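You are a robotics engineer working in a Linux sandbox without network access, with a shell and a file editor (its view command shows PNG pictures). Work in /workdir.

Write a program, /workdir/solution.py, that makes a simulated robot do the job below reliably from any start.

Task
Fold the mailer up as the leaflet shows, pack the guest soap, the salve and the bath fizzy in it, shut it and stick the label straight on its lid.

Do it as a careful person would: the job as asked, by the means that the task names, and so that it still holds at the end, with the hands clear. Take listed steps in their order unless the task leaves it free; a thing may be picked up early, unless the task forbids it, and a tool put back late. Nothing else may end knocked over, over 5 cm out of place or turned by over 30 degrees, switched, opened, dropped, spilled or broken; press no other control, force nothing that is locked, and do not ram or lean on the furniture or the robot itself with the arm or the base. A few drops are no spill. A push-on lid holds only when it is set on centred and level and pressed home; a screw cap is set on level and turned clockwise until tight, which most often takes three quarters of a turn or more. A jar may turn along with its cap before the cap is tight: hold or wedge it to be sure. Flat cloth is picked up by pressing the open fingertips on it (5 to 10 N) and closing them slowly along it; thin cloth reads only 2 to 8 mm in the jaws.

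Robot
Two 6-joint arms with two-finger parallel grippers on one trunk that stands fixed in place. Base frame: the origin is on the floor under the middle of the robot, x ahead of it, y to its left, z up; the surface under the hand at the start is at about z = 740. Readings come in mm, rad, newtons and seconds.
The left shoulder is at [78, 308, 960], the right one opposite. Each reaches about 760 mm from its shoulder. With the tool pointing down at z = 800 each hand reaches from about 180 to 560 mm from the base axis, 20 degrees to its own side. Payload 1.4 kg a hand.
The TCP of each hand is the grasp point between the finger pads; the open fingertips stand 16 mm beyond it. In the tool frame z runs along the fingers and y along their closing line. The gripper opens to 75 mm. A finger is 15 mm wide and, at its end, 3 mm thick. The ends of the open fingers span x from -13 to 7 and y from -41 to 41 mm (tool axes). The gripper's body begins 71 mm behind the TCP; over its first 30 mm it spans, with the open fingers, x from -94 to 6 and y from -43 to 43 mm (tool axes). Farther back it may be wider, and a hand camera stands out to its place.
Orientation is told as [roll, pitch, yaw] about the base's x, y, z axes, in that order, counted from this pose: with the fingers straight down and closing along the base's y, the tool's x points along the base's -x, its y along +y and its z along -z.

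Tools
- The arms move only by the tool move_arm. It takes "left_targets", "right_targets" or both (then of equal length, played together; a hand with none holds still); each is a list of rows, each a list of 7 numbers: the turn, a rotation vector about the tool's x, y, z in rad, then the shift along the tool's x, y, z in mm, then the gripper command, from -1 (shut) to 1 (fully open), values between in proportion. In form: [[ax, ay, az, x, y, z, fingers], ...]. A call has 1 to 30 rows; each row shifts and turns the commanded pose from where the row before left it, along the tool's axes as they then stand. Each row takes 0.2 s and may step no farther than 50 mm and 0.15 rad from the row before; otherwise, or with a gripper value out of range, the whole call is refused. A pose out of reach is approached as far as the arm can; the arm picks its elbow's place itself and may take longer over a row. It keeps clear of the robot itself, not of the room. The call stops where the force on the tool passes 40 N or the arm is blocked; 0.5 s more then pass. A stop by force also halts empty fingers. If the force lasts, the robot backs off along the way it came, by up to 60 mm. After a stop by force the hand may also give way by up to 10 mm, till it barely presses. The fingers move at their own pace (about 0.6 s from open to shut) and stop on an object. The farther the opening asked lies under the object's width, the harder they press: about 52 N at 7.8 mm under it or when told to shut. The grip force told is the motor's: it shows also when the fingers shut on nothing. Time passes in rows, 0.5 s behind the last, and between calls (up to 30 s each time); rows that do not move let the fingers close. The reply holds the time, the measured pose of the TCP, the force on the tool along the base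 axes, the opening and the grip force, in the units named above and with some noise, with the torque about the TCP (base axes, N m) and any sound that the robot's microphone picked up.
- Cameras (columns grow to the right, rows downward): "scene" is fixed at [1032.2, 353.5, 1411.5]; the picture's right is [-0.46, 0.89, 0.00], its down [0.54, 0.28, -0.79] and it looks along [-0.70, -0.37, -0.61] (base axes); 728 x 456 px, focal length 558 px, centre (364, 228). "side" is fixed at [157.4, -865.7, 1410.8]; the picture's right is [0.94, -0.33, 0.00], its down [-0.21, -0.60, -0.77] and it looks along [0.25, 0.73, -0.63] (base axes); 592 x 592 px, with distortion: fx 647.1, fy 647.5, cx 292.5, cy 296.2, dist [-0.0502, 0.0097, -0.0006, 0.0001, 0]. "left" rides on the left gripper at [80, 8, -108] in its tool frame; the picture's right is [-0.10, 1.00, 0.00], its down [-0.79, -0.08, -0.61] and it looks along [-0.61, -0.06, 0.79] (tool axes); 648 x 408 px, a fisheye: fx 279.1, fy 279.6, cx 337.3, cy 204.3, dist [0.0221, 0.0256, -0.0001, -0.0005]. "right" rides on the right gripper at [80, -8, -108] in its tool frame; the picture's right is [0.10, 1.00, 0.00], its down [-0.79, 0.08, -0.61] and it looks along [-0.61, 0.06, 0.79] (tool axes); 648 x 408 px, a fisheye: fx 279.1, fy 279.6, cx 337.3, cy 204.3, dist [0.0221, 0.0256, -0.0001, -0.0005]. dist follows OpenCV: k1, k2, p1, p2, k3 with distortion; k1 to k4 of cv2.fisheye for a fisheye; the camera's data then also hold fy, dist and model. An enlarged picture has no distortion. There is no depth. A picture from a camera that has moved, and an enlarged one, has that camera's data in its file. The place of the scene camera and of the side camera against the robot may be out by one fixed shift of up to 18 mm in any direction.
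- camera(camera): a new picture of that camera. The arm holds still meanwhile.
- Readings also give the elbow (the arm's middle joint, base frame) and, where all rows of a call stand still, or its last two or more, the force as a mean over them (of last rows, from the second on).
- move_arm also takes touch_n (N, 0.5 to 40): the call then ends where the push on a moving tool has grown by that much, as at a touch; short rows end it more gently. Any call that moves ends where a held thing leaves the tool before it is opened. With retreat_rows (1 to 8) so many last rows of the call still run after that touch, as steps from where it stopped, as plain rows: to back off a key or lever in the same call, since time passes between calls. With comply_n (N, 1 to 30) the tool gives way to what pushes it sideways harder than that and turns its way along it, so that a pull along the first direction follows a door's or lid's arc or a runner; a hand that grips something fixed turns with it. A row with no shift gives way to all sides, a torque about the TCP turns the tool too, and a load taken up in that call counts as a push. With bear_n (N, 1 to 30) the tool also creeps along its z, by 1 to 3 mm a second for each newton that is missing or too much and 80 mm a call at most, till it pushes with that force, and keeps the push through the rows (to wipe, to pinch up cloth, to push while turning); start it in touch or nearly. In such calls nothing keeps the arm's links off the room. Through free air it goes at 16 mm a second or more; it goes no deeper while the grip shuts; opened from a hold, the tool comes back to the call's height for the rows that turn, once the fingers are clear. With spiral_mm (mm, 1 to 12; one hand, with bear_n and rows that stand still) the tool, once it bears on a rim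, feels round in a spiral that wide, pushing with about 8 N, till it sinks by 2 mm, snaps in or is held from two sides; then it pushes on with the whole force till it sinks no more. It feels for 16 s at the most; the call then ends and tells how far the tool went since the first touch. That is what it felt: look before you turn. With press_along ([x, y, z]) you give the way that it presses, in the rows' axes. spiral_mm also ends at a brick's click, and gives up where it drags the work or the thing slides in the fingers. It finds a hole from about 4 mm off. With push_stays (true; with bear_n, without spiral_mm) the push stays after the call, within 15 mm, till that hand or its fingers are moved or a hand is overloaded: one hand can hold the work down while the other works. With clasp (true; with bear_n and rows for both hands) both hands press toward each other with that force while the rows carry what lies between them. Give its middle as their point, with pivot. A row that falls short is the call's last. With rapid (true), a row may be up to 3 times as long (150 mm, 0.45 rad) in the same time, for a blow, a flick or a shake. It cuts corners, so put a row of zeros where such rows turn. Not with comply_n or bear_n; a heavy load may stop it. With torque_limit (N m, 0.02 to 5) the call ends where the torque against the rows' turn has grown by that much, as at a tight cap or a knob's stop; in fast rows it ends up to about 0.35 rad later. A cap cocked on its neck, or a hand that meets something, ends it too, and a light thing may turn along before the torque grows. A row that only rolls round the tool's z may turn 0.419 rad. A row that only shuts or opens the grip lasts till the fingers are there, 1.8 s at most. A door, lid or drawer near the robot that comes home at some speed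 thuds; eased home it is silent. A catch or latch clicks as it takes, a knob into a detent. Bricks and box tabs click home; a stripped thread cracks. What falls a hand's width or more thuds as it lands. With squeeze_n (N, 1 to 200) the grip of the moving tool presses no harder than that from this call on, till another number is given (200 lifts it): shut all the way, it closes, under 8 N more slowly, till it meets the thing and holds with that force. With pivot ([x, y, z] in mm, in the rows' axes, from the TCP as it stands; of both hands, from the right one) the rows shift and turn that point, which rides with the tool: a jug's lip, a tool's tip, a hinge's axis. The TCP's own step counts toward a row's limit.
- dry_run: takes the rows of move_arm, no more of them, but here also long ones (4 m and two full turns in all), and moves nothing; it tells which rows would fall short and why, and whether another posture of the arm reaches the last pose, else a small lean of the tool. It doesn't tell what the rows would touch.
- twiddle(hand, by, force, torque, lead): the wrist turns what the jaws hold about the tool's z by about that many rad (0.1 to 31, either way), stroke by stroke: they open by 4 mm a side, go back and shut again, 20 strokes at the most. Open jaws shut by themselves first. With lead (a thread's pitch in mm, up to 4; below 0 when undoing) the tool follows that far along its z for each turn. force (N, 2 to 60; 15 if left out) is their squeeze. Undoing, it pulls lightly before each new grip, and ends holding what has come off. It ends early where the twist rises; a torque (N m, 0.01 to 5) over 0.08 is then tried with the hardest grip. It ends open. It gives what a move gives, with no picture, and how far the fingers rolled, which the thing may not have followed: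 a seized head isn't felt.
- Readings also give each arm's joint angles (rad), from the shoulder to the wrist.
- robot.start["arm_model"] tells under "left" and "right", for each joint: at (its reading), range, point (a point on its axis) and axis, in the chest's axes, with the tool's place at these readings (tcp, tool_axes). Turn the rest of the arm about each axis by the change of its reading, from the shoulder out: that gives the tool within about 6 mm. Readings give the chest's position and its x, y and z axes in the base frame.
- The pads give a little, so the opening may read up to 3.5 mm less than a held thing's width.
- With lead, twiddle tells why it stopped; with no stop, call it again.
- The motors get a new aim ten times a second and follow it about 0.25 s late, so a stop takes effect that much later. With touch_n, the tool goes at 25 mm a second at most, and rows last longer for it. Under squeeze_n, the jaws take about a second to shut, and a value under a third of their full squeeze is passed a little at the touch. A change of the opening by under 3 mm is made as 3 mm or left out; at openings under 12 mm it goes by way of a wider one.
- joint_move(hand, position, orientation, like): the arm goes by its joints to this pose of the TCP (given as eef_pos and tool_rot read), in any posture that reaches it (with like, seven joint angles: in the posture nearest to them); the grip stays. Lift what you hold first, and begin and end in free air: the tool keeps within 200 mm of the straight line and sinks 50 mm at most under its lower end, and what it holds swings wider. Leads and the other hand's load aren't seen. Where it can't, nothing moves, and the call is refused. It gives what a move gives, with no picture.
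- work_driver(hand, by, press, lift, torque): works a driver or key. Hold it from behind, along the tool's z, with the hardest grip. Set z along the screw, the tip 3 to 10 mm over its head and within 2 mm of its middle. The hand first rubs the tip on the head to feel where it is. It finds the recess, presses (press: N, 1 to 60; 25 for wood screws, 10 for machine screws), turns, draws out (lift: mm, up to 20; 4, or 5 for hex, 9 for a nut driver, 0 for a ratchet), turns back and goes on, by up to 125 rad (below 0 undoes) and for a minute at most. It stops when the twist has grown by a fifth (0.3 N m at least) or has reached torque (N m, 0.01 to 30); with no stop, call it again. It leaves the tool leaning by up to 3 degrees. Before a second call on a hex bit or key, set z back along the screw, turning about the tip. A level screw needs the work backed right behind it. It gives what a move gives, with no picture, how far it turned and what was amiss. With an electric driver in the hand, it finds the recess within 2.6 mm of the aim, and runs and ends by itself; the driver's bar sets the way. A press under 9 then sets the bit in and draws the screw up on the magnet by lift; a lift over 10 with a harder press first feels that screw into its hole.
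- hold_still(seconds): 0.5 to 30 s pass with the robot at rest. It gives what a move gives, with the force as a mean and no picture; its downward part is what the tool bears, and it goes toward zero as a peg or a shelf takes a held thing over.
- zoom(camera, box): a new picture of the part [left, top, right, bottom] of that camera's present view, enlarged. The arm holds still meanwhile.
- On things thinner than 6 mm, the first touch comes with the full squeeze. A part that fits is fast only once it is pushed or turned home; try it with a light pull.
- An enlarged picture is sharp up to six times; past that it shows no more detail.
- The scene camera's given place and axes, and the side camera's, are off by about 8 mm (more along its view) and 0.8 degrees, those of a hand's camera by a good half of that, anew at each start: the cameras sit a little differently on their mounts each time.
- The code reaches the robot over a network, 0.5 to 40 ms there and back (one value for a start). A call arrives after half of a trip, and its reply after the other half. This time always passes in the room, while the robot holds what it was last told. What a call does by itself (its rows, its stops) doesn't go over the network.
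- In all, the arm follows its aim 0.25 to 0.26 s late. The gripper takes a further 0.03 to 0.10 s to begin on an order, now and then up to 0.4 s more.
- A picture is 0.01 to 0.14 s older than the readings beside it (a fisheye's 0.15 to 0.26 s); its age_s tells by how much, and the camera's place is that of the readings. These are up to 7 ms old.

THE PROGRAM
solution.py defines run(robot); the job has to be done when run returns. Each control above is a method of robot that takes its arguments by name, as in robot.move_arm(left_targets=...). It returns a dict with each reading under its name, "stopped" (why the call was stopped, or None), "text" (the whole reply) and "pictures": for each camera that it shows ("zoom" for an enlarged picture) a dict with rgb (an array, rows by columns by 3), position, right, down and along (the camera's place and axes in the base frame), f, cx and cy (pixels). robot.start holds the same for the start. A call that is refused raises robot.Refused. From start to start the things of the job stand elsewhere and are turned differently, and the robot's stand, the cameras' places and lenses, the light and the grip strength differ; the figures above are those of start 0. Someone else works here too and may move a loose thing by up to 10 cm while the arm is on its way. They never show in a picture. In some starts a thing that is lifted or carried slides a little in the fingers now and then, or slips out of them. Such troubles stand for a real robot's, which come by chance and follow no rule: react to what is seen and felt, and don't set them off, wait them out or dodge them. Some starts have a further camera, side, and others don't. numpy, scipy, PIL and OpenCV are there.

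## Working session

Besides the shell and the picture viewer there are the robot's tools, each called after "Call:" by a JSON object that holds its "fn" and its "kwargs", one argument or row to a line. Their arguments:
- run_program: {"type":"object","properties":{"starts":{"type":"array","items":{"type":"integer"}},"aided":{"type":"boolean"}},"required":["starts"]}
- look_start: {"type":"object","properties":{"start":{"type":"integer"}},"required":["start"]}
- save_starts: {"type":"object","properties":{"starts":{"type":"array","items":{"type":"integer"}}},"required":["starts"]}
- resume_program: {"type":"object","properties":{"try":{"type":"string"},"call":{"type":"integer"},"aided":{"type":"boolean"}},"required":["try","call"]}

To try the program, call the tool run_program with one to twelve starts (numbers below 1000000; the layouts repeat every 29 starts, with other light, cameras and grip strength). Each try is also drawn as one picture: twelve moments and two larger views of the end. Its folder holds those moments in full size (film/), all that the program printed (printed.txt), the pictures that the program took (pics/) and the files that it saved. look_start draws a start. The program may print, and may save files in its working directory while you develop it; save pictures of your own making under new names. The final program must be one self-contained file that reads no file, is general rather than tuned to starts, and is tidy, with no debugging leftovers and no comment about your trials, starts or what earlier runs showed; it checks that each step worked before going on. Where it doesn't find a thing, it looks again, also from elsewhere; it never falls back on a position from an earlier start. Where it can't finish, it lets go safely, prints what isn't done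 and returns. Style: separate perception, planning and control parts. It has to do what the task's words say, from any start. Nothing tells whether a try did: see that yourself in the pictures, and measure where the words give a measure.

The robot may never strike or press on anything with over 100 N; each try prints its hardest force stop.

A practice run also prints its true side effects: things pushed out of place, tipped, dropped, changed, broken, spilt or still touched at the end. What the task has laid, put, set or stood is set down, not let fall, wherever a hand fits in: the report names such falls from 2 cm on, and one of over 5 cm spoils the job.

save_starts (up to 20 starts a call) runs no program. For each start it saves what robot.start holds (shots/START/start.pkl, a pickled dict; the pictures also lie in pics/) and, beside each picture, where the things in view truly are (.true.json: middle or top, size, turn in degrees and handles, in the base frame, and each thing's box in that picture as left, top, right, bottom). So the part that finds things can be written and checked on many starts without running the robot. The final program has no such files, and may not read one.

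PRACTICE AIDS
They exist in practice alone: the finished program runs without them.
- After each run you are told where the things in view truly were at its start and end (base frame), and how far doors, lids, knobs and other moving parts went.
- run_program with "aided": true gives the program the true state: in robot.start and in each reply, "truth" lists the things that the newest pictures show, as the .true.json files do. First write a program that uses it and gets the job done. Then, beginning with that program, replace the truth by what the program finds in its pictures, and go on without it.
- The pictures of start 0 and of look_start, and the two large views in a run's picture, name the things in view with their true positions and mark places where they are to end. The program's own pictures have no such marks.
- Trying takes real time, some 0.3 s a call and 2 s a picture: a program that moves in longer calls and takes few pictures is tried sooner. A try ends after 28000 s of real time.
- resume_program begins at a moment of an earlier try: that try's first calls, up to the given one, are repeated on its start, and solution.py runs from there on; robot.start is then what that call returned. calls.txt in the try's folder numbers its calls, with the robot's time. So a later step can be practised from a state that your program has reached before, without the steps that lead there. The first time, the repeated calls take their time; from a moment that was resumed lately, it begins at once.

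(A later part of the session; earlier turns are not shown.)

View /workdir/tmp/m.png

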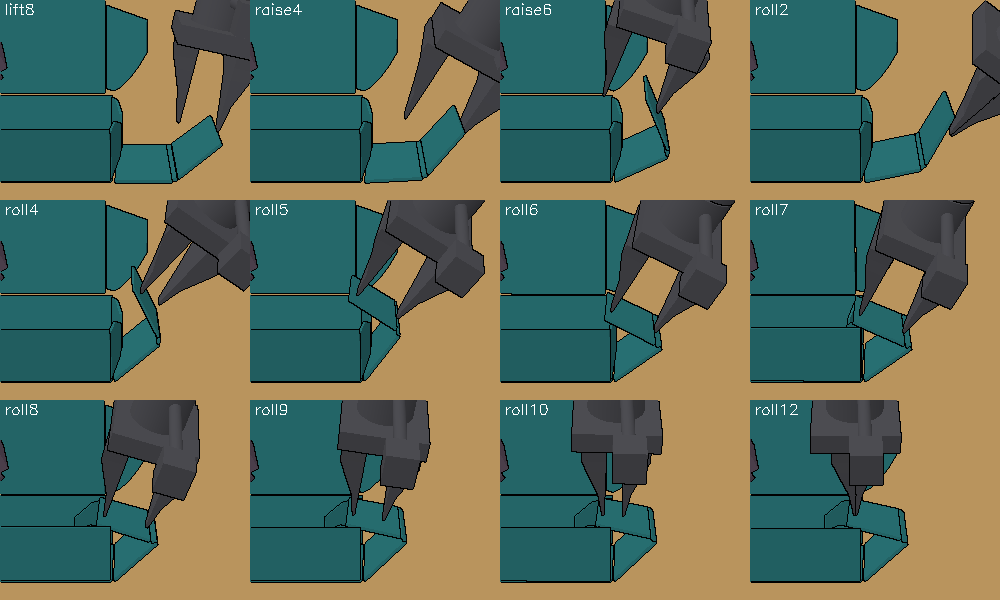

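```bash
cd /workdir && python3 - <<'E'
s=open('src/45_folds.py').read()
i=s.index('def over_wing')
s=s[:i]+'''def inner_wall(outer, bend):
    return panel_frames({"right outer": outer, "right top": bend / 2, "right inner": bend / 2})["right inner"]


def holding_wing(outer, bend, opening=0.0):
    """Fingers that pinch the wing's free end."""
    flat = Waypoint((200, 0, CARD / 2), -90, (90, 0), opening)
    slant = turn_about(flat.pose[:3, 3], DOWN, outer / 3.5)
    return flat.but(pose=inner_wall(outer, bend) @ slant @ flat.pose, force=-RIGHTWARD * outer / 50)


def scoop_wing():
    """One finger goes in under the wing's bent-up end."""
    def fork(x, z, lean):
        return Waypoint((x, 0, z), -90, (lean, 0), FORK, finger=RIGHTWARD)

    return [fork(228, 22, 14), fork(226, 3, 20), fork(209, 3, 28), fork(197, 16, 36),
            holding_wing(12, 42, 14), holding_wing(12, 42)]


def raise_wing():
    return [holding_wing(outer, bend) for outer, bend in np.linspace((12, 42), (92, 18), 7)]


def leave_wing():
    slack = holding_wing(56, 22).but(force=np.zeros(3))
    return [holding_wing(74, 20), slack, slack.but(opening=20), slack.but(back=32, opening=20)]


def roll_wing():
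    """The inner finger pushes the wing up and over; both then squeeze it into a double wall."""
    def lead(outer, bend, lean, opening, reach=34):
        return Waypoint(apply(inner_wall(outer, bend), (162 + reach, -18, 0)), -90, (lean, -21), opening,
                        finger=-RIGHTWARD)

    return [lead(35, 15, 20, 0, 75), lead(35, 15, 25, 0), lead(53, 22, 25, 30), lead(72, 45, 25, 55),
            lead(82, 70, 28, 58), lead(82, 100, 28, 58), lead(84, 108, 26, 48),
            lead(89, 120, 20, 40), lead(90, 140, 12, 31), lead(90, 160, 4, 20, 37), lead(90, 175, 0, 11, 40),
            lead(90, 180, 0, 0, 40).but((4, 0, 0))]


'''
open('src/45_folds.py','w').write(s)
E
python3 build.py; cat > tmp/d3.py <<'E'
import sys; sys.path.insert(0,'/workdir')
from des import *
j=scene((370,-60,-90),(450,-420,-90),620,angles={'back':80,'front':80,'right flap':10,'right front ear':80,'right back ear':78}); j.boxes=[(370,-60,-90),(370,170,-90)]; j.views=((-90,15),); j.at=(110,0,70); j.span=130
pin=j.do('left',pin_down((30,0),-10,(25,-10)),'pin')
j.do('right',lift_edge((218.5,0),(1,0),-90,80,30),'lift')
j.do('right',scoop_wing(),'scoop',2,(-1,))
j.do('right',raise_wing(),'raise',4,(-1,)); j.rig.wait(5)
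j.do('right',leave_wing(),'leave',0,(-1,))
j.do('right',roll_wing(),'roll',1,(1,3,4,5,6,7,8,9,-1))
j.sim.save(4)
E
python3 tmp/d3.py
```

```text
pin t7 [370.0, -60.0, -90.0] front=80 back=79 rfe=80 rbe=78 rf=10 |  
lift t15 [370.1, -60.0, -90.0] front=80 back=79 rfe=80 rbe=78 ri=13 rf=10 |  
  2 t18 [370.1, -60.0, -90.0] front=80 back=79 rfe=80 rbe=78 ri=13 rf=10 | Rfin0/right inner 1.8
  3 t18 [370.1, -60.0, -90.0] front=80 back=79 rfe=80 rbe=78 rt=8 ri=23 rf=10 | Rfin0/right inner 3.3
  4 t19 [370.2, -60.0, -90.0] front=80 back=79 rfe=80 rbe=78 ro=11 rt=14 ri=24 rf=10 | Rfin0/right inner 1.5
  5 t19 [370.2, -60.0, -90.0] front=80 back=79 rfe=80 rbe=78 ro=11 rt=18 ri=26 rf=10 | Rfin0/right inner 12.9
scoop t19 [370.2, -60.0, -90.0] front=80 back=79 rfe=80 rbe=78 ro=11 rt=18 ri=26 rf=10 |  
  4 t24 [370.1, -60.1, -90.1] front=79 back=77 rfe=83 rbe=82 ro=63 rt=13 ri=16 rf=10 | Rfin0/right inner 14.6
  5 t25 [370.1, -60.1, -90.1] front=79 back=77 rfe=87 rbe=86 ro=78 rt=10 ri=12 rf=10 | Rfin0/right inner 14.1
  6 t26 [370.1, -60.1, -90.1] front=79 back=77 rfe=90 rbe=90 ro=89 rt=10 ri=12 rf=10 | Rfin0/right inner 14.8, Lj5/Rbody 4.5
raise t26 [370.1, -60.1, -90.1] front=79 back=77 rfe=90 rbe=90 ro=89 rt=10 ri=12 rf=10 |  !!margin -7 wp6 (370, 170, -90) [ 60.  76.  14.  93. 122.  56.]
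leave t35 [370.0, -60.1, -90.2] front=79 back=79 rfe=83 rbe=81 ro=52 rt=9 ri=15 rf=10 | Lj5/Rbody 4.7 
  1 t37 [370.1, -60.2, -90.2] front=79 back=79 rfe=83 rbe=81 ro=52 rt=9 ri=15 rf=10 | 
  2 t38 [370.1, -60.2, -90.2] front=79 back=79 rfe=83 rbe=81 ro=53 rt=10 ri=15 rf=10 | 
  3 t39 [370.1, -60.2, -90.2] front=79 back=77 rfe=86 rbe=85 ro=73 rt=23 ri=25 rf=10 | Rfin0/right inner 1.1
  4 t40 [370.1, -60.2, -90.2] front=79 back=78 rfe=88 rbe=87 ro=81 rt=38 ri=34 rf=10 | Rfin0/right inner 1.7
  5 t41 [370.1, -60.2, -90.2] front=79 back=78 rfe=88 rbe=87 ro=81 rt=53 ri=47 rf=10 | Rfin0/right inner 1.2
  6 t42 [370.1, -60.2, -90.2] front=79 back=78 rfe=87 rbe=87 ro=80 rt=58 ri=52 rf=10 | Rfin0/right inner 1.3
  7 t42 [370.1, -60.2, -90.2] front=79 back=79 rfe=89 rbe=89 ro=85 rt=54 ri=68 rf=10 | Rfin0/right inner 6.3, Rfin0/right outer 10.8
  8 t43 [370.1, -60.2, -90.2] front=80 back=80 rfe=90 rbe=90 ro=88 rt=64 ri=75 rf=10 | Rfin0/right outer 6.7, Rfin0/right inner 3.7
  9 t43 [370.2, -60.2, -90.2] front=80 back=80 rfe=90 rbe=90 ro=90 rt=79 ri=82 rf=10 | Rfin0/right outer 6.4, Rfin0/right inner 2.5
  10 t44 [370.1, -60.2, -90.2] front=80 back=80 rfe=90 rbe=90 ro=90 rt=83 ri=93 rf=10 | Rfin0/right outer 5.7, Rfin0/right inner 6.9
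  11 t44 [370.1, -60.2, -90.2] front=80 back=80 rfe=90 rbe=90 ro=90 rt=90 ri=90 rf=10 | Rfin0/right outer 18.5, Rfin0/right inner 18.9
roll t44 [370.1, -60.2, -90.2] front=80 back=80 rfe=90 rbe=90 ro=90 rt=90 ri=90 rf=10 |  
```

```bash
cd /workdir && cat exp/e13.py; cat runs/022_start3/log.txt | cut -c1-200 | head -30; python3 - <<'E'
import json
for t in json.load(open('/workdir/shots/3/pics/000_scene.true.json')): print(t)
E
```

```text
def run(robot):
    job=begin(robot); rig=job.rig
    for y,z,hd,l in ((-50,750,90,0),(-50,750,90,-35),(-50,750,90,-60),(-50,815,90,-85),(-50,880,90,0),(-50,750,180,0),(-520,750,-90,0)):
        r=dry(job,'right',[grip((400,y,900),180),grip((450,y,z),hd,(l,0)),grip((100,y,z),hd,(l,0))]); say(y,z,hd,l,r['text'][-170:])
    say(list(r))
    Lp=lambda z:grip((-75,0,z),-120,(-8,-12)); Rp=lambda z:grip((75,0,z),-60,(8,-12))
    tr(job,Lp(60),Rp(60)); mv(job,80,Lp(10),Rp(10))
    D=inverse(job.box)@on_table(385,0,-90); N=5
    for s in (0,.25,.5,.75,1):
        B=blend(np.eye(4),D,s); o=[]
        for h,P in(('left',Lp),('right',Rp)):
            d=unit((D@P(4)-P(4))[:3,3]); o.append(push(job,h,B@P(4),N*(0.6*d*(s>0)-[0,0,1])))
        mv(job,30,*o); status(job,f'drag{s}'); say('   lag',*[(apply(inverse(job.box),rig.tip(h)[:3,3])-(B@P(4))[:3,3]) for h,P in(('left',Lp),('right',Rp))],d)
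    job.box=job.box@D
    mv(job,100,[Lp(4),Lp(100)],[Rp(4),Rp(100)]); refind(job); checkpoint(job,'placed')
    Lp=lambda z:grip((-10,20,z),-150,(-40,0))
    tr(job,Lp(60),grip((80,-120,60),0)); mv(job,80,Lp(15)); mv(job,30,push(job,'left',Lp(6),(0,0,-18)))
    G=40
    F=lambda y,z,l=12:(fing(grip((50,y,z),0,(0,-l)),G,(0,-1,0)),G)
    A=lambda a,r,dz=0,ex=0:F(-56.5-r*cosd(a)+ex,r*sind(a)+dz)
    tsee(job,'front'); T=lambda:tangles(job).get('front')
    for k in range(4):
        a0=T(); e=-56.5-57.8*cosd(a0)
        mv(job,80,R=[F(e-6,25),F(e-6,6)]); mv(job,40,R=[F(e-5,0),F(e+3,0),F(e+8,1)]); status(job,'push')
        mv(job,60,R=[F(e+8,4),F(e+9,10),F(e+10,16)]); a1=T()
        mv(job,60,R=[F(e-6,16)]); say(a0,a1,T())
        if T()>6: break
    checkpoint(job,'f')
-50 750 90 0 right hand would fall short: row 3 (row 3: joint 6 at its end (1 is at the shoulder); short by 351.0 mm and 0.017 rad; no clear posture reaches the last pose from here)
-50 750 90 -35 right hand would fall short: row 2, 3 (row 2: joint 6 at its end (1 is at the shoulder); short by 5.0 mm and 0.052 rad; no clear posture reaches the last pose from here)
-50 750 90 -60 right hand would fall short: row 3 (row 3: joint 6 at its end (1 is at the shoulder); short by 313.0 mm and 0.0 rad; no clear posture reaches the last pose from here)
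-50 815 90 -85 right hand would fall short: row 2, 3 (row 2: joint 4 at its end (1 is at the shoulder); short by 11.0 mm and 0.192 rad; no clear posture reaches the last pose from here)
-50 880 90 0 right hand would fall short: row 3 (row 3: joint 6 at its end (1 is at the shoulder); short by 351.0 mm and 0.017 rad; no clear posture reaches the last pose from here)
-50 750 180 0 right hand would fall short: row 3 (row 3: the arm would meet the robot's body; short by 78.0 mm and 0.0 rad; no clear posture reaches the last pose from here)
-520 750 -90 0 right hand would fall short: row 3 (row 3: joint 6 at its end (1 is at the shoulder); short by 291.0 mm and 0.017 rad; no clear posture reaches the last pose from here)
['stopped', 'text', 'right hand would fall short', 'truth', 'pictures']
drag0 L[-76.5  -1.9   4.1] F[2. 3. 7.] g0.0 R[77.5 -3.   3.6] F[-2.  2.  8.] g0.0 |  | box [ 417.  -44.  741. -102.    0.]
   lag [-1.5 -1.9  0.1] [ 2.5 -3.  -0.4] [-0.8 -0.5 -0. ]
drag0.25 L[-81.6  -5.9   4.3] F[4. 5. 7.] g0.0 R[72.2 -6.9  3.5] F[ 6. -2. 12.] g0.0 |  | box [ 416.  -42.  741. -101.    0.]
   lag [2.9 8.  0.3] [ 6.9 -0.6 -0.5] [-0.8 -0.5 -0. ]
drag0.5 L[-89.7 -17.3   4.6] F[2. 6. 6.] g0.0 R[ 62.9 -12.5   3.6] F[ 6. -1.  9.] g0.0 |  | box [ 411.  -34.  741. -100.    0.]
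   lag [ 4.1 10.5  0.6] [ 7.5  0.  -0.4] [-0.8 -0.5 -0. ]
drag0.75 L[-98.8 -32.    4.8] F[4. 5. 6.] g0.0 R[ 52.  -19.3   3.9] F[ 4.  0. 12.] g0.0 |  | box [404. -24. 741. -98.   0.]
   lag [4.1 9.6 0.8] [ 6.7 -0.4 -0.1] [-0.8 -0.5 -0. ]
drag1 L[-107.8  -45.7    4.7] F[2. 5. 5.] g0.0 R[ 40.6 -26.5   3.8] F[ 7. -3. 11.] g0.0 |  | box [398. -14. 741. -96.   0.]
   lag [4.1 9.7 0.7] [ 5.6 -1.3 -0.2] [-0.8 -0.5 -0. ]
 refind left [398.2 -14.2 -95.6] 742.7
 refind right [397.1 -14.2 -95.6] 741.4
CHECKPOINT placed call 82
push L[-13.8  15.    4.3] F[-6. -3. 26.] g0.0 R[ 50.3 -92.8   3.6] F[ 3. -5.  2.] g40.0 |  | box [398. -14. 741. -96.   0.]
0.0 1.2 1.2
push L[-13.8  15.    4.4] F[-6. -2. 25.] g0.0 R[ 50.9 -92.7   3.9] F[ 2. -5.  0.] g40.0 | front=1 | box [398. -14. 741. -96.   0.]
1.2 0.6 0.6
push L[-13.7  15.    4.4] F[-6. -1. 26.] g0.0 R[ 50.9 -92.8   4. ] F[ 3. -5.  0.] g40.0 | front=1 | box [398. -14. 741. -96.   0.]
0.6 1.2 1.2
push L[-13.7  15.    4.4] F[-6. -1. 24.] g0.0 R[ 51.5 -92.9   3.8] F[ 3. -5.  0.] g40.0 | front=1 | box [398. -14. 741. -96.   0.]
1.2 0.5 0.5
CHECKPOINT f call 103
time_s
things
```

```bash
cd /workdir && python3 - <<'E'
import json
for t in json.load(open('/workdir/shots/3/pics/000_scene.true.json'))['things']: print({k:v for k,v in t.items() if k!='box'})
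E
python3 summ.py | cut -c1-220 | head -70
```

```text
{'name': 'mailer', 'centre': [417.0, -44.0, 741.0], 'size': [196.0, 113.0, 3.0], 'yaw': -102.0, 'tilt': 0, 'foot_top_z': [740.0, 743.0]}
{'name': 'guest soap', 'centre': [525.0, 282.0, 757.0], 'size': [70.0, 48.0, 24.0], 'yaw': 115.0, 'tilt': 0, 'foot_top_z': [745.0, 769.0]}
{'name': 'mailer inside', 'top': [420.0, -45.0, 743.0], 'size': [152.0, 86.0], 'yaw': -102.0}
{'name': 'salve', 'centre': [602.0, 278.0, 756.0], 'size': [48.0, 48.0, 22.0], 'yaw': 107.0, 'tilt': 0, 'foot_top_z': [745.0, 767.0]}
{'name': 'bath fizzy', 'centre': [620.0, 357.0, 756.0], 'size': [48.0, 48.0, 22.0], 'yaw': -68.0, 'tilt': 0, 'foot_top_z': [745.0, 767.0]}
{'name': 'label', 'centre': [502.0, -438.0, 815.0], 'size': [60.0, 90.0, 0.0], 'yaw': -72.0, 'tilt': 0, 'foot_top_z': [814.0, 816.0]}
{'name': 'body wash bottle', 'centre': [249.0, 667.0, 1155.0], 'size': [46.0, 46.0, 170.0], 'yaw': 3.0, 'tilt': 0, 'foot_top_z': [1070.0, 1240.0]}
{'name': 'body wash bottle', 'centre': [368.0, 668.0, 1155.0], 'size': [46.0, 46.0, 170.0], 'yaw': -3.0, 'tilt': 0, 'foot_top_z': [1070.0, 1240.0]}
{'name': 'body lotion bottle', 'centre': [249.0, 666.0, 842.0], 'size': [46.0, 59.0, 183.0], 'yaw': 0.0, 'tilt': 0, 'foot_top_z': [750.0, 933.0]}
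{'name': 'body wash bottle', 'centre': [309.0, 713.0, 1155.0], 'size': [46.0, 46.0, 170.0], 'yaw': -1.0, 'tilt': 0, 'foot_top_z': [1070.0, 1240.0]}
{'name': 'body lotion bottle', 'centre': [132.0, 661.0, 842.0], 'size': [46.0, 59.0, 183.0], 'yaw': 1.0, 'tilt': 0, 'foot_top_z': [750.0, 933.0]}
{'name': 'body lotion bottle', 'centre': [367.0, 664.0, 842.0], 'size': [46.0, 59.0, 183.0], 'yaw': 1.0, 'tilt': 0, 'foot_top_z': [750.0, 933.0]}
{'name': 'body lotion bottle', 'centre': [310.0, 706.0, 842.0], 'size': [46.0, 59.0, 183.0], 'yaw': 7.0, 'tilt': 0, 'foot_top_z': [750.0, 933.0]}
{'name': 'body wash bottle', 'centre': [426.0, 713.0, 1155.0], 'size': [46.0, 46.0, 170.0], 'yaw': 7.0, 'tilt': 0, 'foot_top_z': [1070.0, 1240.0]}
{'name': 'body wash bottle', 'centre': [485.0, 672.0, 1155.0], 'size': [46.0, 46.0, 170.0], 'yaw': 0.0, 'tilt': 0, 'foot_top_z': [1070.0, 1240.0]}
{'name': 'body lotion bottle', 'centre': [74.0, 706.0, 842.0], 'size': [46.0, 59.0, 183.0], 'yaw': 5.0, 'tilt': 0, 'foot_top_z': [750.0, 933.0]}
== 0 ['scene', 'right', 'left', 'side'] [287.9, 421.6, 997.7] [336.1, -205.1, 956.9] [-0.0, 0.0, 960.1] [60.0, 300.0, -40.9] [1032.2  353.5 1411.5] (456, 728, 3) (408, 648, 3) fisheye
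    mailer [312.0, -195.0, 741.0] [196.0, 113.0, 3.0] -70.0
    guest soap [507.0, 251.0, 757.0] [70.0, 48.0, 24.0] 5.0
    mailer inside [316.0, -193.0, 743.0] [152.0, 86.0] -70.0
    salve [477.0, 180.0, 756.0] [48.0, 48.0, 22.0] -3.0
    bath fizzy [545.0, 135.0, 756.0] [48.0, 48.0, 22.0] -178.0
    label [348.0, -520.0, 815.0] [60.0, 90.0, 0.0] -123.0
== 1 ['scene', 'right', 'left', 'side'] [294.9, 559.0, 957.1] [325.9, -77.3, 956.9] [-0.0, -0.0, 960.0] [60.0, 300.0, -40.9] [ 242.2 -780.5 1437. ] (456, 728, 3) (408, 648, 3) fisheye
    mailer [418.0, -62.0, 741.0] [196.0, 113.0, 3.0] -76.0
    guest soap [462.0, 316.0, 757.0] [70.0, 48.0, 24.0] 133.0
    mailer inside [422.0, -61.0, 743.0] [152.0, 86.0] -76.0
    salve [537.0, 336.0, 756.0] [48.0, 48.0, 22.0] 125.0
    bath fizzy [530.0, 417.0, 756.0] [48.0, 48.0, 22.0] -50.0
    label [507.0, -433.0, 815.0] [60.0, 90.0, 0.0] -101.0
== 2 ['scene', 'right', 'left', 'side'] [271.3, 38.5, 989.1] [337.8, -205.5, 956.5] [0.0, 0.2, 960.1] [60.0, 300.0, -40.9] [ 670.9  401.1 1550.4] (456, 728, 3) (408, 648, 3) fisheye
    mailer [387.0, -167.0, 741.0] [196.0, 113.0, 3.0] -59.0
    guest soap [347.0, 208.0, 757.0] [70.0, 48.0, 24.0] 61.0
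    mailer inside [390.0, -165.0, 743.0] [152.0, 86.0] -59.0
    salve [388.0, 142.0, 756.0] [48.0, 48.0, 22.0] 53.0
    bath fizzy [463.0, 173.0, 756.0] [48.0, 48.0, 22.0] -122.0
    label [478.0, -509.0, 815.0] [60.0, 90.0, 0.0] -128.0
== 3 ['scene', 'right', 'left', 'side'] [244.1, 480.9, 1012.6] [275.8, -441.1, 1013.8] [0.1, 0.1, 960.1] [60.0, 300.0, -40.9] [1207.9  285.6 1419.8] (456, 728, 3) (408, 648, 3) fisheye
    mailer [417.0, -44.0, 741.0] [196.0, 113.0, 3.0] -102.0
    guest soap [525.0, 282.0, 757.0] [70.0, 48.0, 24.0] 115.0
    mailer inside [420.0, -45.0, 743.0] [152.0, 86.0] -102.0
    salve [602.0, 278.0, 756.0] [48.0, 48.0, 22.0] 107.0
    bath fizzy [620.0, 357.0, 756.0] [48.0, 48.0, 22.0] -68.0
    label [502.0, -438.0, 815.0] [60.0, 90.0, 0.0] -72.0
== 4 ['scene', 'right', 'left', 'side'] [347.2, 186.5, 956.6] [356.7, -170.2, 956.9] [-0.1, -0.0, 960.1] [60.0, 300.0, -40.9] [ 133.  -763.2 1381.9] (456, 728, 3) (408, 648, 3) fisheye
    mailer [323.0, -90.0, 741.0] [196.0, 113.0, 3.0] -118.0
    guest soap [416.0, 209.0, 757.0] [70.0, 48.0, 24.0] 154.0
    mailer inside [326.0, -92.0, 743.0] [152.0, 86.0] -118.0
    salve [478.0, 255.0, 756.0] [48.0, 48.0, 22.0] 146.0
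    bath fizzy [443.0, 328.0, 756.0] [48.0, 48.0, 22.0] -29.0
    label [447.0, -443.0, 815.0] [60.0, 90.0, 0.0] -106.0
    gift order tray [442.0, 257.0, 747.0] [170.0, 220.0, 14.0] 151.0
== 5 ['scene', 'right', 'left', 'side'] [351.4, 179.1, 956.9] [277.6, -437.4, 1014.2] [-0.2, 0.1, 960.0] [60.0, 300.0, -40.9] [ -10.4 -886.1 2242.5] (456, 728, 3) (408, 648, 3) fisheye
    mailer [437.0, -54.0, 741.0] [196.0, 113.0, 3.0] -107.0
    guest soap [399.0, 266.0, 757.0] [70.0, 48.0, 24.0] 135.0
    mailer inside [441.0, -55.0, 743.0] [152.0, 86.0] -107.0
    salve [473.0, 288.0, 756.0] [48.0, 48.0, 22.0] 127.0
    bath fizzy [464.0, 368.0, 756.0] [48.0, 48.0, 22.0] -48.0
    label [568.0, -396.0, 815.0] [60.0, 90.0, 0.0] -124.0
    gift order tray [440.0, 303.0, 747.0] [170.0, 220.0, 14.0] 132.0
== 6 ['scene', 'right', 'left', 'side'] [320.1, 230.9, 976.9] [323.1, -86.9, 956.8] [-0.0, 0.1, 959.9] [60.0, 300.0, -40.9] [1306.6  -17.3 1680.8] (456, 728, 3) (408, 648, 3) fisheye
    mailer [226.0, -90.0, 741.0] [196.0, 113.0, 3.0] -100.0
    guest soap [346.0, 340.0, 757.0] [70.0, 48.0, 24.0] 126.0
    mailer inside [230.0, -91.0, 743.0] [152.0, 86.0] -100.0
    salve [423.0, 350.0, 756.0] [48.0, 48.0, 22.0] 118.0
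    bath fizzy [427.0, 431.0, 756.0] [48.0, 48.0, 22.0] -57.0
    label [388.0, -433.0, 815.0] [60.0, 90.0, 0.0] -60.0
== 7 ['scene', 'right', 'left', 'side'] [253.8, 471.7, 1023.3] [316.3, -107.8, 957.1] [-0.1, -0.1, 959.9] [60.0, 300.0, -40.9] [ 104.8 -710.5 1499.2] (456, 728, 3) (408, 648, 3) fisheye
    mailer [421.0, -43.0, 741.0] [196.0, 113.0, 3.0] -95.0
    guest soap [693.0, 312.0, 757.0] [70.0, 48.0, 24.0] -30.0
    mailer inside [425.0, -43.0, 743.0] [152.0, 86.0] -95.0
    salve [627.0, 271.0, 756.0] [48.0, 48.0, 22.0] -38.0
    bath fizzy [657.0, 195.0, 756.0] [48.0, 48.0, 22.0] 147.0
    label [602.0, -473.0, 815.0] [60.0, 90.0, 0.0] -65.0
== 8 ['scene', 'right', 'left', 'side'] [328.6, 220.8, 956.5] [262.2, -71.6, 980.7] [0.1, 0.0, 960.0] [60.0, 300.0, -40.9] [1020.5  117.2 1445.4] (456, 728, 3) (408, 648, 3) fisheye
    mailer [267.0, -109.0, 741.0] [196.0, 113.0, 3.0] -61.0
    guest soap [313.0, 368.0, 757.0] [70.0, 48.0, 24.0] 83.0
    mailer inside [270.0, -107.0, 743.0] [152.0, 86.0] -61.0
    salve [376.0, 323.0, 756.0] [48.0, 48.0, 22.0] 75.0
    bath fizzy [434.0, 380.0, 756.0] [48.0, 48.0, 22.0] -100.0
    label [429.0, -409.0, 815.0] [60.0, 90.0, 0.0] -63.0
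    gift order tray [367.0, 358.0, 747.0] [170.0, 220.0, 14.0] 80.0
== 9 ['scene', 'right', 'left', 'side'] [317.8, 233.7, 956.5] [266.5, -58.8, 956.7] [-0.0, 0.0, 960.0] [60.0, 300.0, -40.9] [ 276.1 -875.3 1366.1] (456, 728, 3) (408, 648, 3) fisheye
    mailer [259.0, -78.0, 741.0] [196.0, 113.0, 3.0] -107.0
    guest soap [397.0, 395.0, 757.0] [70.0, 48.0, 24.0] 7.0
    mailer inside [263.0, -79.0, 743.0] [152.0, 86.0] -107.0
```

```bash
cd /workdir
python3 - <<'E'
s=open('src/60_job.py').read()
s=s.replace('''    def survey(self):''','''    def path(self, hand, stroke):
        return [(pushing(hand, self.box @ step.pose, self.box[:3, :3] @ step.force), step.opening)
                for step in for_hand(hand, stroke)]

    def go(self, hand, stroke, speed=50, **options):
        self.last[hand] = stroke[-1]
        return self.rig.move({hand: self.path(hand, stroke)}, speed, **options)

    def do(self, hand, stroke, speed=50, **options):
        """Travel to a stroke's start, and play it."""
        self.travel({hand: self.path(hand, stroke[:1])[0][0]}, stroke[0].opening)
        return self.go(hand, stroke, speed, **options)

    def withdraw(self, hand, *shifts):
        self.go(hand, [self.last[hand].but(shift, force=np.zeros(3)) for shift in shifts], 120)

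    def rest(self, *hands):
        self.travel({hand: rest_pose(hand) for hand in hands or HANDS})

    @contextlib.contextmanager
    def pinned(self, hand, *where):
        self.do(hand, pin_down(*where), 80)
        yield
        self.withdraw(hand, (0, 0, 6), (0, 0, 110))

    def shift_box(self, goal, tolerance=6):
        for _ in range(6):
            strokes = drag(inverse(self.box) @ goal, self.angles.get("back", 0) > 20)
            if max(separation(stroke[1].pose, stroke[-2].pose)[0] for stroke in strokes.values()) < tolerance:
                return
            paths = {hand: self.path(hand, strokes[hand]) for hand in HANDS}
            self.travel({hand: paths[hand][0][0] for hand in HANDS})
            self.rig.move({hand: paths[hand][1:2] for hand in HANDS}, 100)
            self.rig.move({hand: paths[hand][2:-2] for hand in HANDS}, 30)
            self.rig.move({hand: paths[hand][-2:] for hand in HANDS}, 120)
            self.observe()

    def heave(self):
        self.observe("back", "right flap")
        wall = self.angles["back"]
        slant, first, end, last = plan_heave(self.room, self.box, wall)

        def slack(angle, flap, opening=0.0, x=107):
            return holding_flap(angle, flap, slant, x).but(opening=opening, force=np.zeros(3))

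        if wall > 15:
            self.do("right", [slack(wall, first, 60, 160), slack(wall, first, 60)])
        self.go("right", [slack(wall, first, 14), slack(wall, first)])
        self.go("right", [holding_flap(*angles, slant) for angles in np.linspace((wall, first), (end, last), 8)])
        self.rig.wait(SETTING_TIME)
        self.mark("heave", "back")
        sprung = (0.57 * end, min(last, 25) if last > 10 else 5)
        self.go("right", [slack(*angles) for angles in np.linspace((end, last), sprung, 5)]
                + [slack(*sprung, FORK), slack(*sprung, FORK, 160)], 80)

    def bend_back_wall(self):
        with self.pinned("left", (10, -20), 0, (25, -8)):
            self.do("right", lift_edge((135, 173), (1, 0), -90, 48, 40))
            self.mark("lift", "right flap")
            self.do("right", scoop_flap())
            self.heave()
        self.rest()

    def fold_back_wall(self):
        with self.pinned("left", (50, -85), 6, (18, -27)):
            self.heave()
        self.rest()

    def fold_front_wall(self):
        with self.pinned("left", (55, 20), -10, (40, -10)):
            self.do("right", lift_edge((60, -114.3), (0, -1), 0, 57.8, 35))
            self.mark("lift", "front")
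            self.do("right", fold_front_wall())
            self.rig.wait(SETTING_TIME)
            self.mark("front", "front")
            self.withdraw("right", (0, -25, 16), (0, -55, 16), (0, -55, 60))

    def fold_side(self, hand):
        with self.pinned(OTHER[hand], (45, 0), -10, (30, -10)):
            for wall in ("back", "front"):
                self.observe(wall)
                push, leave = fold_ear(wall, self.angles[wall])
                self.do(hand, push)
                self.rig.wait(SETTING_TIME)
                self.mark("ear", f"{hand} {wall} ear")
                self.go(hand, leave, 80)
            self.do(hand, lift_edge((218.5, 0), (1, 0), -90, 80, 30))
            self.mark("lift", f"{hand} inner")
            self.do(hand, scoop_wing() + raise_wing())
            self.rig.wait(SETTING_TIME)
            self.mark("raised", f"{hand} inner")
            self.go(hand, leave_wing(), 80)
            self.mark("left", f"{hand} inner")
            self.do(hand, roll_wing())
            self.mark("rolled", f"{hand} inner")
            self.go(hand, [self.last[hand].but(opening=30)] * 2)
            self.withdraw(hand, (0, -30, 90))
            self.mark("done", f"{hand} inner")
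        self.rest()

    def survey(self):''').replace("        self.angles = {}\n","        self.angles = {}\n        self.last = {}\n")
open('src/60_job.py','w').write(s)
s=open('src/00_head.py').read().replace('import copy\n','import contextlib\nimport copy\n'); open('src/00_head.py','w').write(s)
s=open('src/40_plan.py').read().replace('THRUST =','SETTING_TIME = 5.0  # s for which a crease is held bent\nTHRUST ='); open('src/40_plan.py','w').write(s)
s=open('src/45_folds.py').read()
s=s.replace('def lift_edge','''def drag(motion, walled):
    """For each hand, the stroke that slides the mailer over the table by pressing on its bottom."""
    strokes = {}
    for hand, side in SIDE.items():
        touch = Waypoint((70, -25 if walled else 0, CARD), -60, (8, -20 if walled else -12)).against(DOWN)
        x, y, turn = place_of(motion) * (side, 1, side) * DRAG_EXCESS
        poses = [pose((share * x, share * y, 0), rotation((0, 0, np.radians(share * turn)))) @ touch.pose
                 for share in np.linspace(0, 1, 5)]
        pull = 6 * (DOWN + 0.6 * unit(poses[-1][:3, 3] - poses[0][:3, 3]))
        end = touch.but(pose=poses[-1])
        strokes[hand] = ([touch.but((0, 0, 90)), touch.but((0, 0, 6)), touch.but(force=6 * DOWN)]
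                         + [touch.but(pose=p, force=pull) for p in poses]
                         + [end.but((0, 0, 6)), end.but((0, 0, 90))])
    return strokes


def lift_edge''')
open('src/45_folds.py','w').write(s)
s=open('src/40_plan.py').read().replace('THRUST =','DRAG_EXCESS = 1.3   # fingertips creep on the card that they drag\nTHRUST ='); open('src/40_plan.py','w').write(s)
s=open('des.py').read()
i=s.index('class D(Job)'); k=s.index('def scene')
s=s[:i]+'''class D(Job):
    def __init__(s,**kw): s.sim=Sim(**kw); Job.__init__(s,s.sim); s.observe(); s.views=((-90,8),(0,8)); s.at=(60,0,70); s.span=190; s.boxes=WORK; s.snapping=()
    def observe(s,*a): s.box=on_table(*place_of(s.sim.frame())); s.angles=s.sim.angles()
    def snap(s,tag): s.sim.snap(tag,s.views,s.at,s.span,250)
    def mark(s,tag,*a):
        print(s.sim.report(tag))
        if tag in s.snapping: s.snap(tag)
    def play(s,h,st,tag='',each=False,snaps=(),**o):
        s.travel({h:s.path(h,st[:1])[0][0]},st[0].opening)
        for i,w in enumerate(st):
            s.go(h,[w],**o)
            if each and i>=each: print(' ',s.sim.report(f'{i}',h[0].upper()))
            if i in snaps or i-len(st) in snaps: s.snap(f'{tag}{i}')
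        if tag: print(s.sim.report(tag),margins(h,st,s.boxes))
        return st
    def put(s,*b):
        a=s.sim.m.jnt_qposadr[s.sim.m.body('bottom').jntadr[0]]; s.sim.d.qpos[a:a+7]=[b[0]/1e3,b[1]/1e3,.74,cosd(b[2]/2),0,0,sind(b[2]/2)]; s.rig.wait(); s.observe()
'''+s[k:]
open('des.py','w').write(s)
open('exp/dev.py','a').write('''
def truth_of(job,*names):
    fr=panel_frames(job.angles)
    for n in names:
        if n not in tangles(job):
            c=apply(job.box@fr[n],[*PANELS[n].outline.mean(0),0]); job.rig.look('scene',c+70*np.r_[np.eye(3),-np.eye(3)])
        job.angles.update(tangles(job))
def true_observe(job,*names):
    truth_of(job,*names)
    if tbox(job) is None: job.rig.look('scene')
    b=tbox(job); job.box=on_table(b[0]+BOXOFF[0],b[1]+BOXOFF[1],b[3]); say('observe',b)
BOXOFF=[0,-1]; PEEK=set()
def mark(job,tag,*names):
    truth_of(job,*names); job.angles.update(tangles(job)); status(job,f'{tag} t{job.rig.readings["clock"]:.0f} #{job.rig.robot.n}')
    if tag in PEEK or 'all' in PEEK: peek(job,tag,(0,20,60),190,list(job.rig.fixed)[-1:])
Job.mark=mark
''')
E
cat > exp/e17.py <<'E'
Job.observe=true_observe; PEEK.update(('heave','front','ear'))
def run(robot):
    job=begin(robot); job.last={}
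    job.room=Room(on_table(538,-426,-72),on_table(575,310,112),on_table(740,-100,-90),200)
    job.shift_box(on_table(330,-25,-90)); checkpoint(job,'flat')
    job.bend_back_wall(); job.observe('back'); job.shift_box(on_table(370,-25,-90)); checkpoint(job,'work')
    job.fold_back_wall(); job.mark('back','back'); checkpoint(job,'back'); job.observe()
    job.fold_front_wall(); job.rest(); job.mark('front','front'); checkpoint(job,'walls')
E
python3 build.py exp/e17.py runs/022_start3/ck_placed.pkl; cat > tmp/d2.py <<'E'
import sys; sys.path.insert(0,'/workdir')
from des import *
job=scene((398,-14,-95.6),(538,-426,-72),740)
job.shift_box(on_table(330,-25,-90)); job.mark('flat')
job.bend_back_wall(); job.observe('back'); job.shift_box(on_table(370,-25,-90)); job.mark('work')
job.fold_back_wall(); job.mark('back','back'); job.observe()
job.fold_front_wall(); job.rest(); job.mark('front','front')
for h in HANDS: job.fold_side(h)
E
time python3 tmp/d2.py
```

```text
resume at call 82
flat t36 [335.5, -24.0, -89.6]  | 
lift t47 [335.6, -23.9, -89.6] rf=15 | Lbody/Rbody 12.9, Lfin2/Rbody 86.7, Lfin3/Rbody 8.7, FORCE left 77, FORCE right 68
heave t61 [335.5, -23.8, -89.5] back=85 lid=3 rf=25 | Rfin1/right flap 0.7
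work t106 [350.6, -24.1, -89.5] back=44 lid=-3 rf=27 | FORCE left 38, FORCE right 40
heave t125 [351.3, -23.6, -89.2] back=132 lid=4 lbe=-5 rbe=-5 | 
back t134 [351.2, -23.4, -89.1] back=75 lbe=-3 rbe=-3 rf=29 | 
lift t147 [351.7, -24.1, -89.1] front=16 back=76 lbe=-3 rbe=-3 rf=29 | 
front t157 [352.0, -24.4, -89.1] front=130 back=76 lfe=-4 lbe=-3 rfe=-3 rbe=-3 rf=29 | 
front t164 [352.1, -24.3, -89.1] front=76 back=76 lbe=-3 rfe=-3 rbe=-3 rf=29 | Lbody/Rj5 1.6
ear t181 [352.2, -24.2, -89.0] front=76 back=74 lbe=134 rfe=-3 rbe=-3 rf=29 | 
ear t196 [352.4, -24.0, -89.0] front=79 back=76 lfe=139 lbe=79 rfe=-3 rbe=-3 rf=29 | 
lift t206 [352.5, -24.0, -89.0] front=76 back=76 lfe=82 lbe=79 li=12 rfe=-3 rbe=-3 rf=29 | 
raised t217 [350.8, -23.3, -88.1] front=75 back=75 lfe=92 lbe=92 lo=90 lt=8 li=12 rfe=-3 rbe=-3 rf=29 | 
left t219 [350.7, -23.6, -88.1] front=75 back=76 lfe=83 lbe=80 lo=53 lt=4 li=16 rfe=-3 rbe=-3 rf=29 | 
rolled t226 [349.8, -25.0, -88.1] front=73 back=78 lfe=90 lbe=90 lo=90 lt=45 li=113 rfe=-3 rbe=-3 rf=28 | 
done t227 [349.0, -24.3, -87.8] front=75 back=76 lfe=83 lbe=80 lo=56 lt=31 li=63 rfe=-3 rbe=-3 rf=28 | 
ear t249 [338.4, -21.9, -88.6] front=75 back=76 lfe=83 lbe=79 lo=37 lt=39 li=73 rf=27 | Lfin1/left inner 0.7, Lfin2/left inner 7, Lfin3/left inner 7.8, Lbody/left inner 6.9
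ear t264 [339.4, -23.4, -83.4] front=68 back=76 lfe=82 lbe=79 lo=39 lt=29 li=63 rfe=137 rf=27 | Lbody/left inner 5.7, Lfin3/left inner 4.4
lift t274 [349.9, -26.8, -74.5] front=76 back=76 lfe=82 lbe=79 lo=47 lt=24 li=55 rfe=81 rf=27 | Lbody/left inner 7.4
raised t285 [353.6, -27.8, -71.0] front=76 back=76 lfe=82 lbe=79 lo=45 lt=22 li=54 rfe=81 rf=27 | Lbody/left inner 2.8
left t287 [354.6, -28.2, -70.1] front=75 back=76 lfe=82 lbe=79 lo=45 lt=22 li=54 rfe=81 rf=27 | Lbody/left inner 3
rolled t294 [369.0, -23.2, -59.3] front=92 back=75 lfe=88 lbe=79 lo=43 lt=19 li=50 rfe=81 rf=27 | Lbody/left inner 5.3, FORCE right 70
done t295 [370.2, -25.3, -58.9] front=75 back=76 lfe=82 lbe=79 lo=43 lt=18 li=50 rfe=81 rf=27 | Lbody/left inner 5.4, FORCE right 66
real	0m25.825s
user	0m23.791s
sys	0m0.275s
```

```bash
cd /workdir && python3 - <<'E'
s=open('src/60_job.py').read()
s=s.replace('''        self.go("right", [slack(*angles) for angles in np.linspace((end, last), sprung, 5)]
                + [slack(*sprung, FORK), slack(*sprung, FORK, 160)], 80)

    def bend_back_wall(self):''','''        self.go("right", [slack(*angles) for angles in np.linspace((end, last), sprung, 5)], 80)
        return [slack(*sprung, FORK), slack(*sprung, FORK, 160)]

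    def carry_box(self, hand, goal):
        self.box = goal
        self.go(hand, [self.last[hand]])

    def bend_back_wall(self, goal):''')
s=s.replace('''            self.heave()
        self.rest()

    def fold_back''','''            leave = self.heave()
        self.carry_box("right", goal)
        self.go("right", leave, 80)
        self.rest()

    def fold_back''').replace('''            self.heave()
''','''            self.go("right", self.heave(), 80)
''').replace('''< tolerance:
                return
''','''< tolerance:
                break
''').replace('''            self.observe()

    def heave''','''            self.observe()
        self.rest()

    def heave''').replace(', self.angles.get("back", 0) > 20)',')')
open('src/60_job.py','w').write(s)
s=open('src/45_folds.py').read().replace('motion, walled','motion').replace('-25 if walled else 0','0').replace('-20 if walled else -12','-12'); open('src/45_folds.py','w').write(s)
E
sed -i "s/job.bend_back_wall(); job.observe('back'); job.shift_box(on_table(370,-25,-90))/job.bend_back_wall(on_table(370,-25,-90)); job.observe('back')/" exp/e17.py tmp/d2.py
python3 build.py exp/e17.py runs/022_start3/ck_placed.pkl; python3 tmp/d2.py | head -16; cat > tmp/d4.py <<'E'
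import sys; sys.path.insert(0,'/workdir')
from des import *
for b,g in(((226,-90,-100),(300,-90,-90)),((267,-109,-61),(300,-90,-90)),((493,-50,-120),(335,-60,-90))):
    job=scene(b,(438,-526,-72),840)
    ob=job.observe; job.observe=lambda *a:(ob(),job.mark(' drag'))
    job.shift_box(on_table(*g)); job.mark('flat')
E
python3 tmp/d4.py
```

```text
resume at call 82
flat t39 [335.5, -24.0, -89.6]  | 
lift t51 [335.6, -24.0, -89.6] rf=15 | 
heave t65 [335.6, -24.1, -89.6] back=86 lid=3 rf=25 | Rfin1/right flap 0.6
work t75 [369.3, -24.7, -89.6] back=44 lid=-3 rf=27 | 
heave t95 [369.9, -24.3, -89.3] back=132 lid=4 lbe=-5 rbe=-5 | 
back t105 [369.8, -24.2, -89.2] back=75 lbe=-3 rbe=-3 rf=29 | 
lift t118 [370.3, -24.8, -89.2] front=16 back=76 lbe=-3 rbe=-3 rf=29 | 
front t128 [370.6, -25.1, -89.2] front=130 back=76 lfe=-4 lbe=-3 rfe=-3 rbe=-3 rf=29 | 
front t134 [370.6, -25.0, -89.2] front=76 back=76 lbe=-3 rfe=-3 rbe=-3 rf=29 | Lbody/Rj5 1
ear t152 [370.8, -24.8, -89.2] front=76 back=73 lbe=134 rfe=-3 rbe=-3 rf=29 | 
ear t167 [370.9, -24.7, -89.2] front=79 back=76 lfe=139 lbe=79 rfe=-3 rbe=-3 rf=29 | 
lift t177 [371.0, -24.7, -89.2] front=76 back=76 lfe=82 lbe=79 li=12 rfe=-3 rbe=-3 rf=29 | 
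raised t188 [369.7, -24.1, -88.4] front=75 back=75 lfe=90 lbe=90 lo=90 lt=10 li=10 rfe=-3 rbe=-3 rf=29 | 
left t190 [369.6, -24.3, -88.4] front=75 back=76 lfe=83 lbe=80 lo=52 lt=9 li=15 rfe=-3 rbe=-3 rf=29 | 
rolled t197 [368.7, -25.6, -88.6] front=73 back=78 lfe=90 lbe=90 lo=90 lt=47 li=113 rfe=-3 rbe=-3 rf=28 | 
done t198 [368.0, -25.2, -88.5] front=75 back=76 lfe=83 lbe=80 lo=56 lt=32 li=63 rfe=-3 rbe=-3 rf=28 | 
 drag t10 [288.1, -87.3, -97.2]  | Lj5/Rj5 14.7, Rcam/beam 85.3, Lcam/beam 80.6, FORCE right 45
 drag t16 [288.3, -87.5, -97.3]  | Rcam/beam 96.2, FORCE right 52
 drag t22 [288.5, -87.8, -97.3]  | Rcam/beam 96.1, FORCE right 52
 drag t28 [288.7, -88.0, -97.3]  | Rcam/beam 96, FORCE right 52
 drag t34 [288.8, -88.1, -97.3]  | Rcam/beam 95.9, FORCE right 52
 drag t40 [288.9, -88.2, -97.3]  | Rcam/beam 95.9, FORCE right 52
flat t42 [288.9, -88.2, -97.3]  | 
 drag t10 [268.8, -107.3, -61.7]  | Lcam/beam 42.3
 drag t19 [270.3, -105.5, -62.2]  | Lbody/Rbody 5.7, Lcam/beam 34.6
 drag t28 [270.0, -100.3, -62.8]  | Lbody/Rbody 3.6, Lcam/beam 44.9
 drag t37 [270.6, -99.1, -63.4]  | Lbody/Rbody 3.5, Lcam/beam 45.1
 drag t46 [271.2, -98.2, -63.8]  | Lbody/Rbody 4.8, Lcam/beam 44.3
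 drag t54 [271.7, -97.5, -64.1]  | Lbody/Rbody 4.3, Lcam/beam 39.4
flat t57 [271.7, -97.5, -64.1]  | 
 drag t17 [341.9, -35.5, -87.6]  | LIMIT left 3 0, FORCE left 86, Lcam/beam 34.7
 drag t23 [339.1, -45.7, -87.4]  | 
 drag t28 [337.8, -50.3, -87.6]  | 
 drag t33 [337.0, -53.2, -87.9]  | 
 drag t38 [336.5, -54.5, -88.1]  | 
 drag t43 [336.5, -54.8, -88.1]  | 
flat t45 [336.5, -54.8, -88.1]  | 
```

Call:
{"fn": "resume_program", "kwargs": {
  "try": "022_start3",
  "call": 82,
  "aided": true
}}

```text
start 3: the program crashed; ended at 124 s after 26 calls; force stops 0; side effects: none; picture: runs/026_start3/film.png
truly, at the start (base frame, mm): mailer middle [417.0, -44.0, 741.0], turned -102.0 degrees; guest soap middle [525.0, 282.0, 757.0], turned 115.0 degrees; mailer inside top [420.0, -45.0, 743.0], turned -102.0 degrees; salve middle [602.0, 278.0, 756.0], turned 107.0 degrees; bath fizzy middle [620.0, 357.0, 756.0], turned -68.0 degrees; label middle [502.0, -438.0, 815.0], turned -72.0 degrees; body wash bottle middle [249.0, 667.0, 1155.0], turned 3.0 degrees; body wash bottle middle [368.0, 668.0, 1155.0], turned -3.0 degrees; body lotion bottle middle [249.0, 666.0, 842.0], turned 0.0 degrees; body wash bottle middle [309.0, 713.0, 1155.0], turned -1.0 degrees; body lotion bottle middle [132.0, 661.0, 842.0], turned 1.0 degrees; body lotion bottle middle [367.0, 664.0, 842.0], turned 1.0 degrees; body lotion bottle middle [310.0, 706.0, 842.0], turned 7.0 degrees; body wash bottle middle [426.0, 713.0, 1155.0], turned 7.0 degrees; body wash bottle middle [485.0, 672.0, 1155.0], turned 0.0 degrees; body lotion bottle middle [74.0, 706.0, 842.0], turned 5.0 degrees
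truly, at the end (base frame, mm): mailer middle [337.0, -23.0, 742.0], turned -90.0 degrees; guest soap middle [525.0, 282.0, 757.0], turned 115.0 degrees; mailer inside top [341.0, -23.0, 743.0], turned -90.0 degrees; salve middle [602.0, 278.0, 756.0], turned 107.0 degrees; bath fizzy middle [620.0, 357.0, 756.0], turned -68.0 degrees; label middle [502.0, -438.0, 815.0], turned -72.0 degrees; mailer right inner wall middle [336.0, -215.0, 742.0], turned to -0.0 degrees (shut 90.0, open 0.0); mailer right wall top middle [336.0, -183.0, 742.0], turned to -0.0 degrees (shut 90.0, open 0.0); mailer left inner wall middle [338.0, 169.0, 742.0], turned to -0.0 degrees (shut 90.0, open 0.0); mailer right outer wall middle [336.0, -151.0, 742.0], turned to 0.1 degrees (shut 90.0, open 0.0); mailer right front ear middle [252.0, -143.0, 742.0], turned to 0.0 degrees (shut 90.0, open 0.0); mailer left wall top middle [338.0, 137.0, 742.0], turned to 0.0 degrees (shut 90.0, open 0.0); mailer right back ear middle [420.0, -143.0, 742.0], turned to 0.0 degrees (shut 90.0, open 0.0); mailer left outer wall middle [337.0, 104.0, 742.0], turned to 0.1 degrees (shut 90.0, open 0.0); mailer left front ear middle [253.0, 97.0, 742.0], turned to 0.0 degrees (shut 90.0, open 0.0); label feeder middle [538.0, -426.0, 777.0], turned -72.0 degrees
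truly, parts that move: mailer right inner wall turns from 90 (shut) to 0 (open) degrees: 0 at the start, 0 to 0 on the way, -0 at the end; mailer right wall top turns from 90 (shut) to 0 (open) degrees: 0 at the start, 0 to 0 on the way, -0 at the end; mailer right front ear turns from 90 (shut) to 0 (open) degrees: -0 at the start, -0 to -0 on the way, 0 at the end; mailer right outer wall turns from 90 (shut) to 0 (open) degrees: -0 at the start, -0 to 0.1 on the way, 0.1 at the end; mailer left front ear turns from 90 (shut) to 0 (open) degrees: -0 at the start, -0 to -0 on the way, 0 at the end; mailer right back ear turns from 90 (shut) to 0 (open) degrees: 0 at the start, 0 to 0 on the way, 0 at the end; mailer left inner wall turns from 90 (shut) to 0 (open) degrees: 0 at the start, 0 to 0 on the way, -0 at the end; mailer left wall top turns from 90 (shut) to 0 (open) degrees: 0 at the start, 0 to 0 on the way, 0 at the end
Traceback (most recent call last):
  File "solution.py", line 1133, in run
    job.shift_box(on_table(330,-25,-90)); checkpoint(job,'flat')
                                          ~~~~~~~~~~^^^^^^^^^^^^
  File "solution.py", line 1050, in checkpoint
    pickle.dump(st,open(f'ck_{name}.pkl','wb')); say('CHECKPOINT',name,'call',r.robot.n)
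    ~~~~~~~~~~~^^^^^^^^^^^^^^^^^^^^^^^^^^^^^^^^
_pickle.PicklingError: Can't pickle <class '<run_path>.Room'>: import of module '<run_path>' failed
```

```bash
cd /workdir && ./last.sh 2 500
```

```text
runs/026_start3 09:43
observe [339. -23. 742. -90.   0.]
observe [339. -23. 742. -90.   0.]
observe [338. -23. 742. -90.   0.]
observe [337. -23. 742. -90.   0.]
observe [337. -23. 742. -90.   0.]
observe [337. -23. 742. -90.   0.]
                                          ~~~~~~~~~~^^^^^^^^^^^^
  File "solution.py", line 1050, in checkpoint
    pickle.dump(st,open(f'ck_{name}.pkl','wb')); say('CHECKPOINT',name,'call',r.robot.n)
    ~~~~~~~~~~~^^^^^^^^^^^^^^^^^^^^^^^^^^^^^^^^
_pickle.PicklingError: Can't pickle <class '<run_path>.Room'>: import of module '<run_path>' failed
```

```bash
cd /workdir && cat >> exp/dev.py <<'E'
import io
class Pk(pickle.Pickler):
    def persistent_id(s,o): return o.__name__ if isinstance(o,type) and globals().get(o.__name__) is o else None
class Up(pickle.Unpickler):
    def persistent_load(s,n): return globals()[n]
def checkpoint(job,name):
    job.rig.wait(); r=job.rig; rb=r.robot; r.robot=None
    for v in r.lenses.values(): v.rgb=None
    f=io.BytesIO(); Pk(f).dump(job); r.robot=rb
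    pickle.dump(dict(n=rb.n,blob=f.getvalue()),open(f'ck_{name}.pkl','wb')); say('CHECKPOINT',name,'call',rb.n)
_begin=begin
def begin(robot):
    st=pickle.loads(zlib.decompress(base64.b64decode(STATE))) if STATE else {}
    if 'blob' not in st: return _begin(robot)
    job=Up(io.BytesIO(st['blob'])).load(); job.rig.robot=Counter(robot,st['n']); return job
E
sed -i 's/job.shift_box(on_table(330,-25,-90))/job.shift_box(on_table(325,-25,-90),20)/' exp/e17.py; python3 build.py exp/e17.py runs/022_start3/ck_placed.pkl
```

```text
resume at call 82
```

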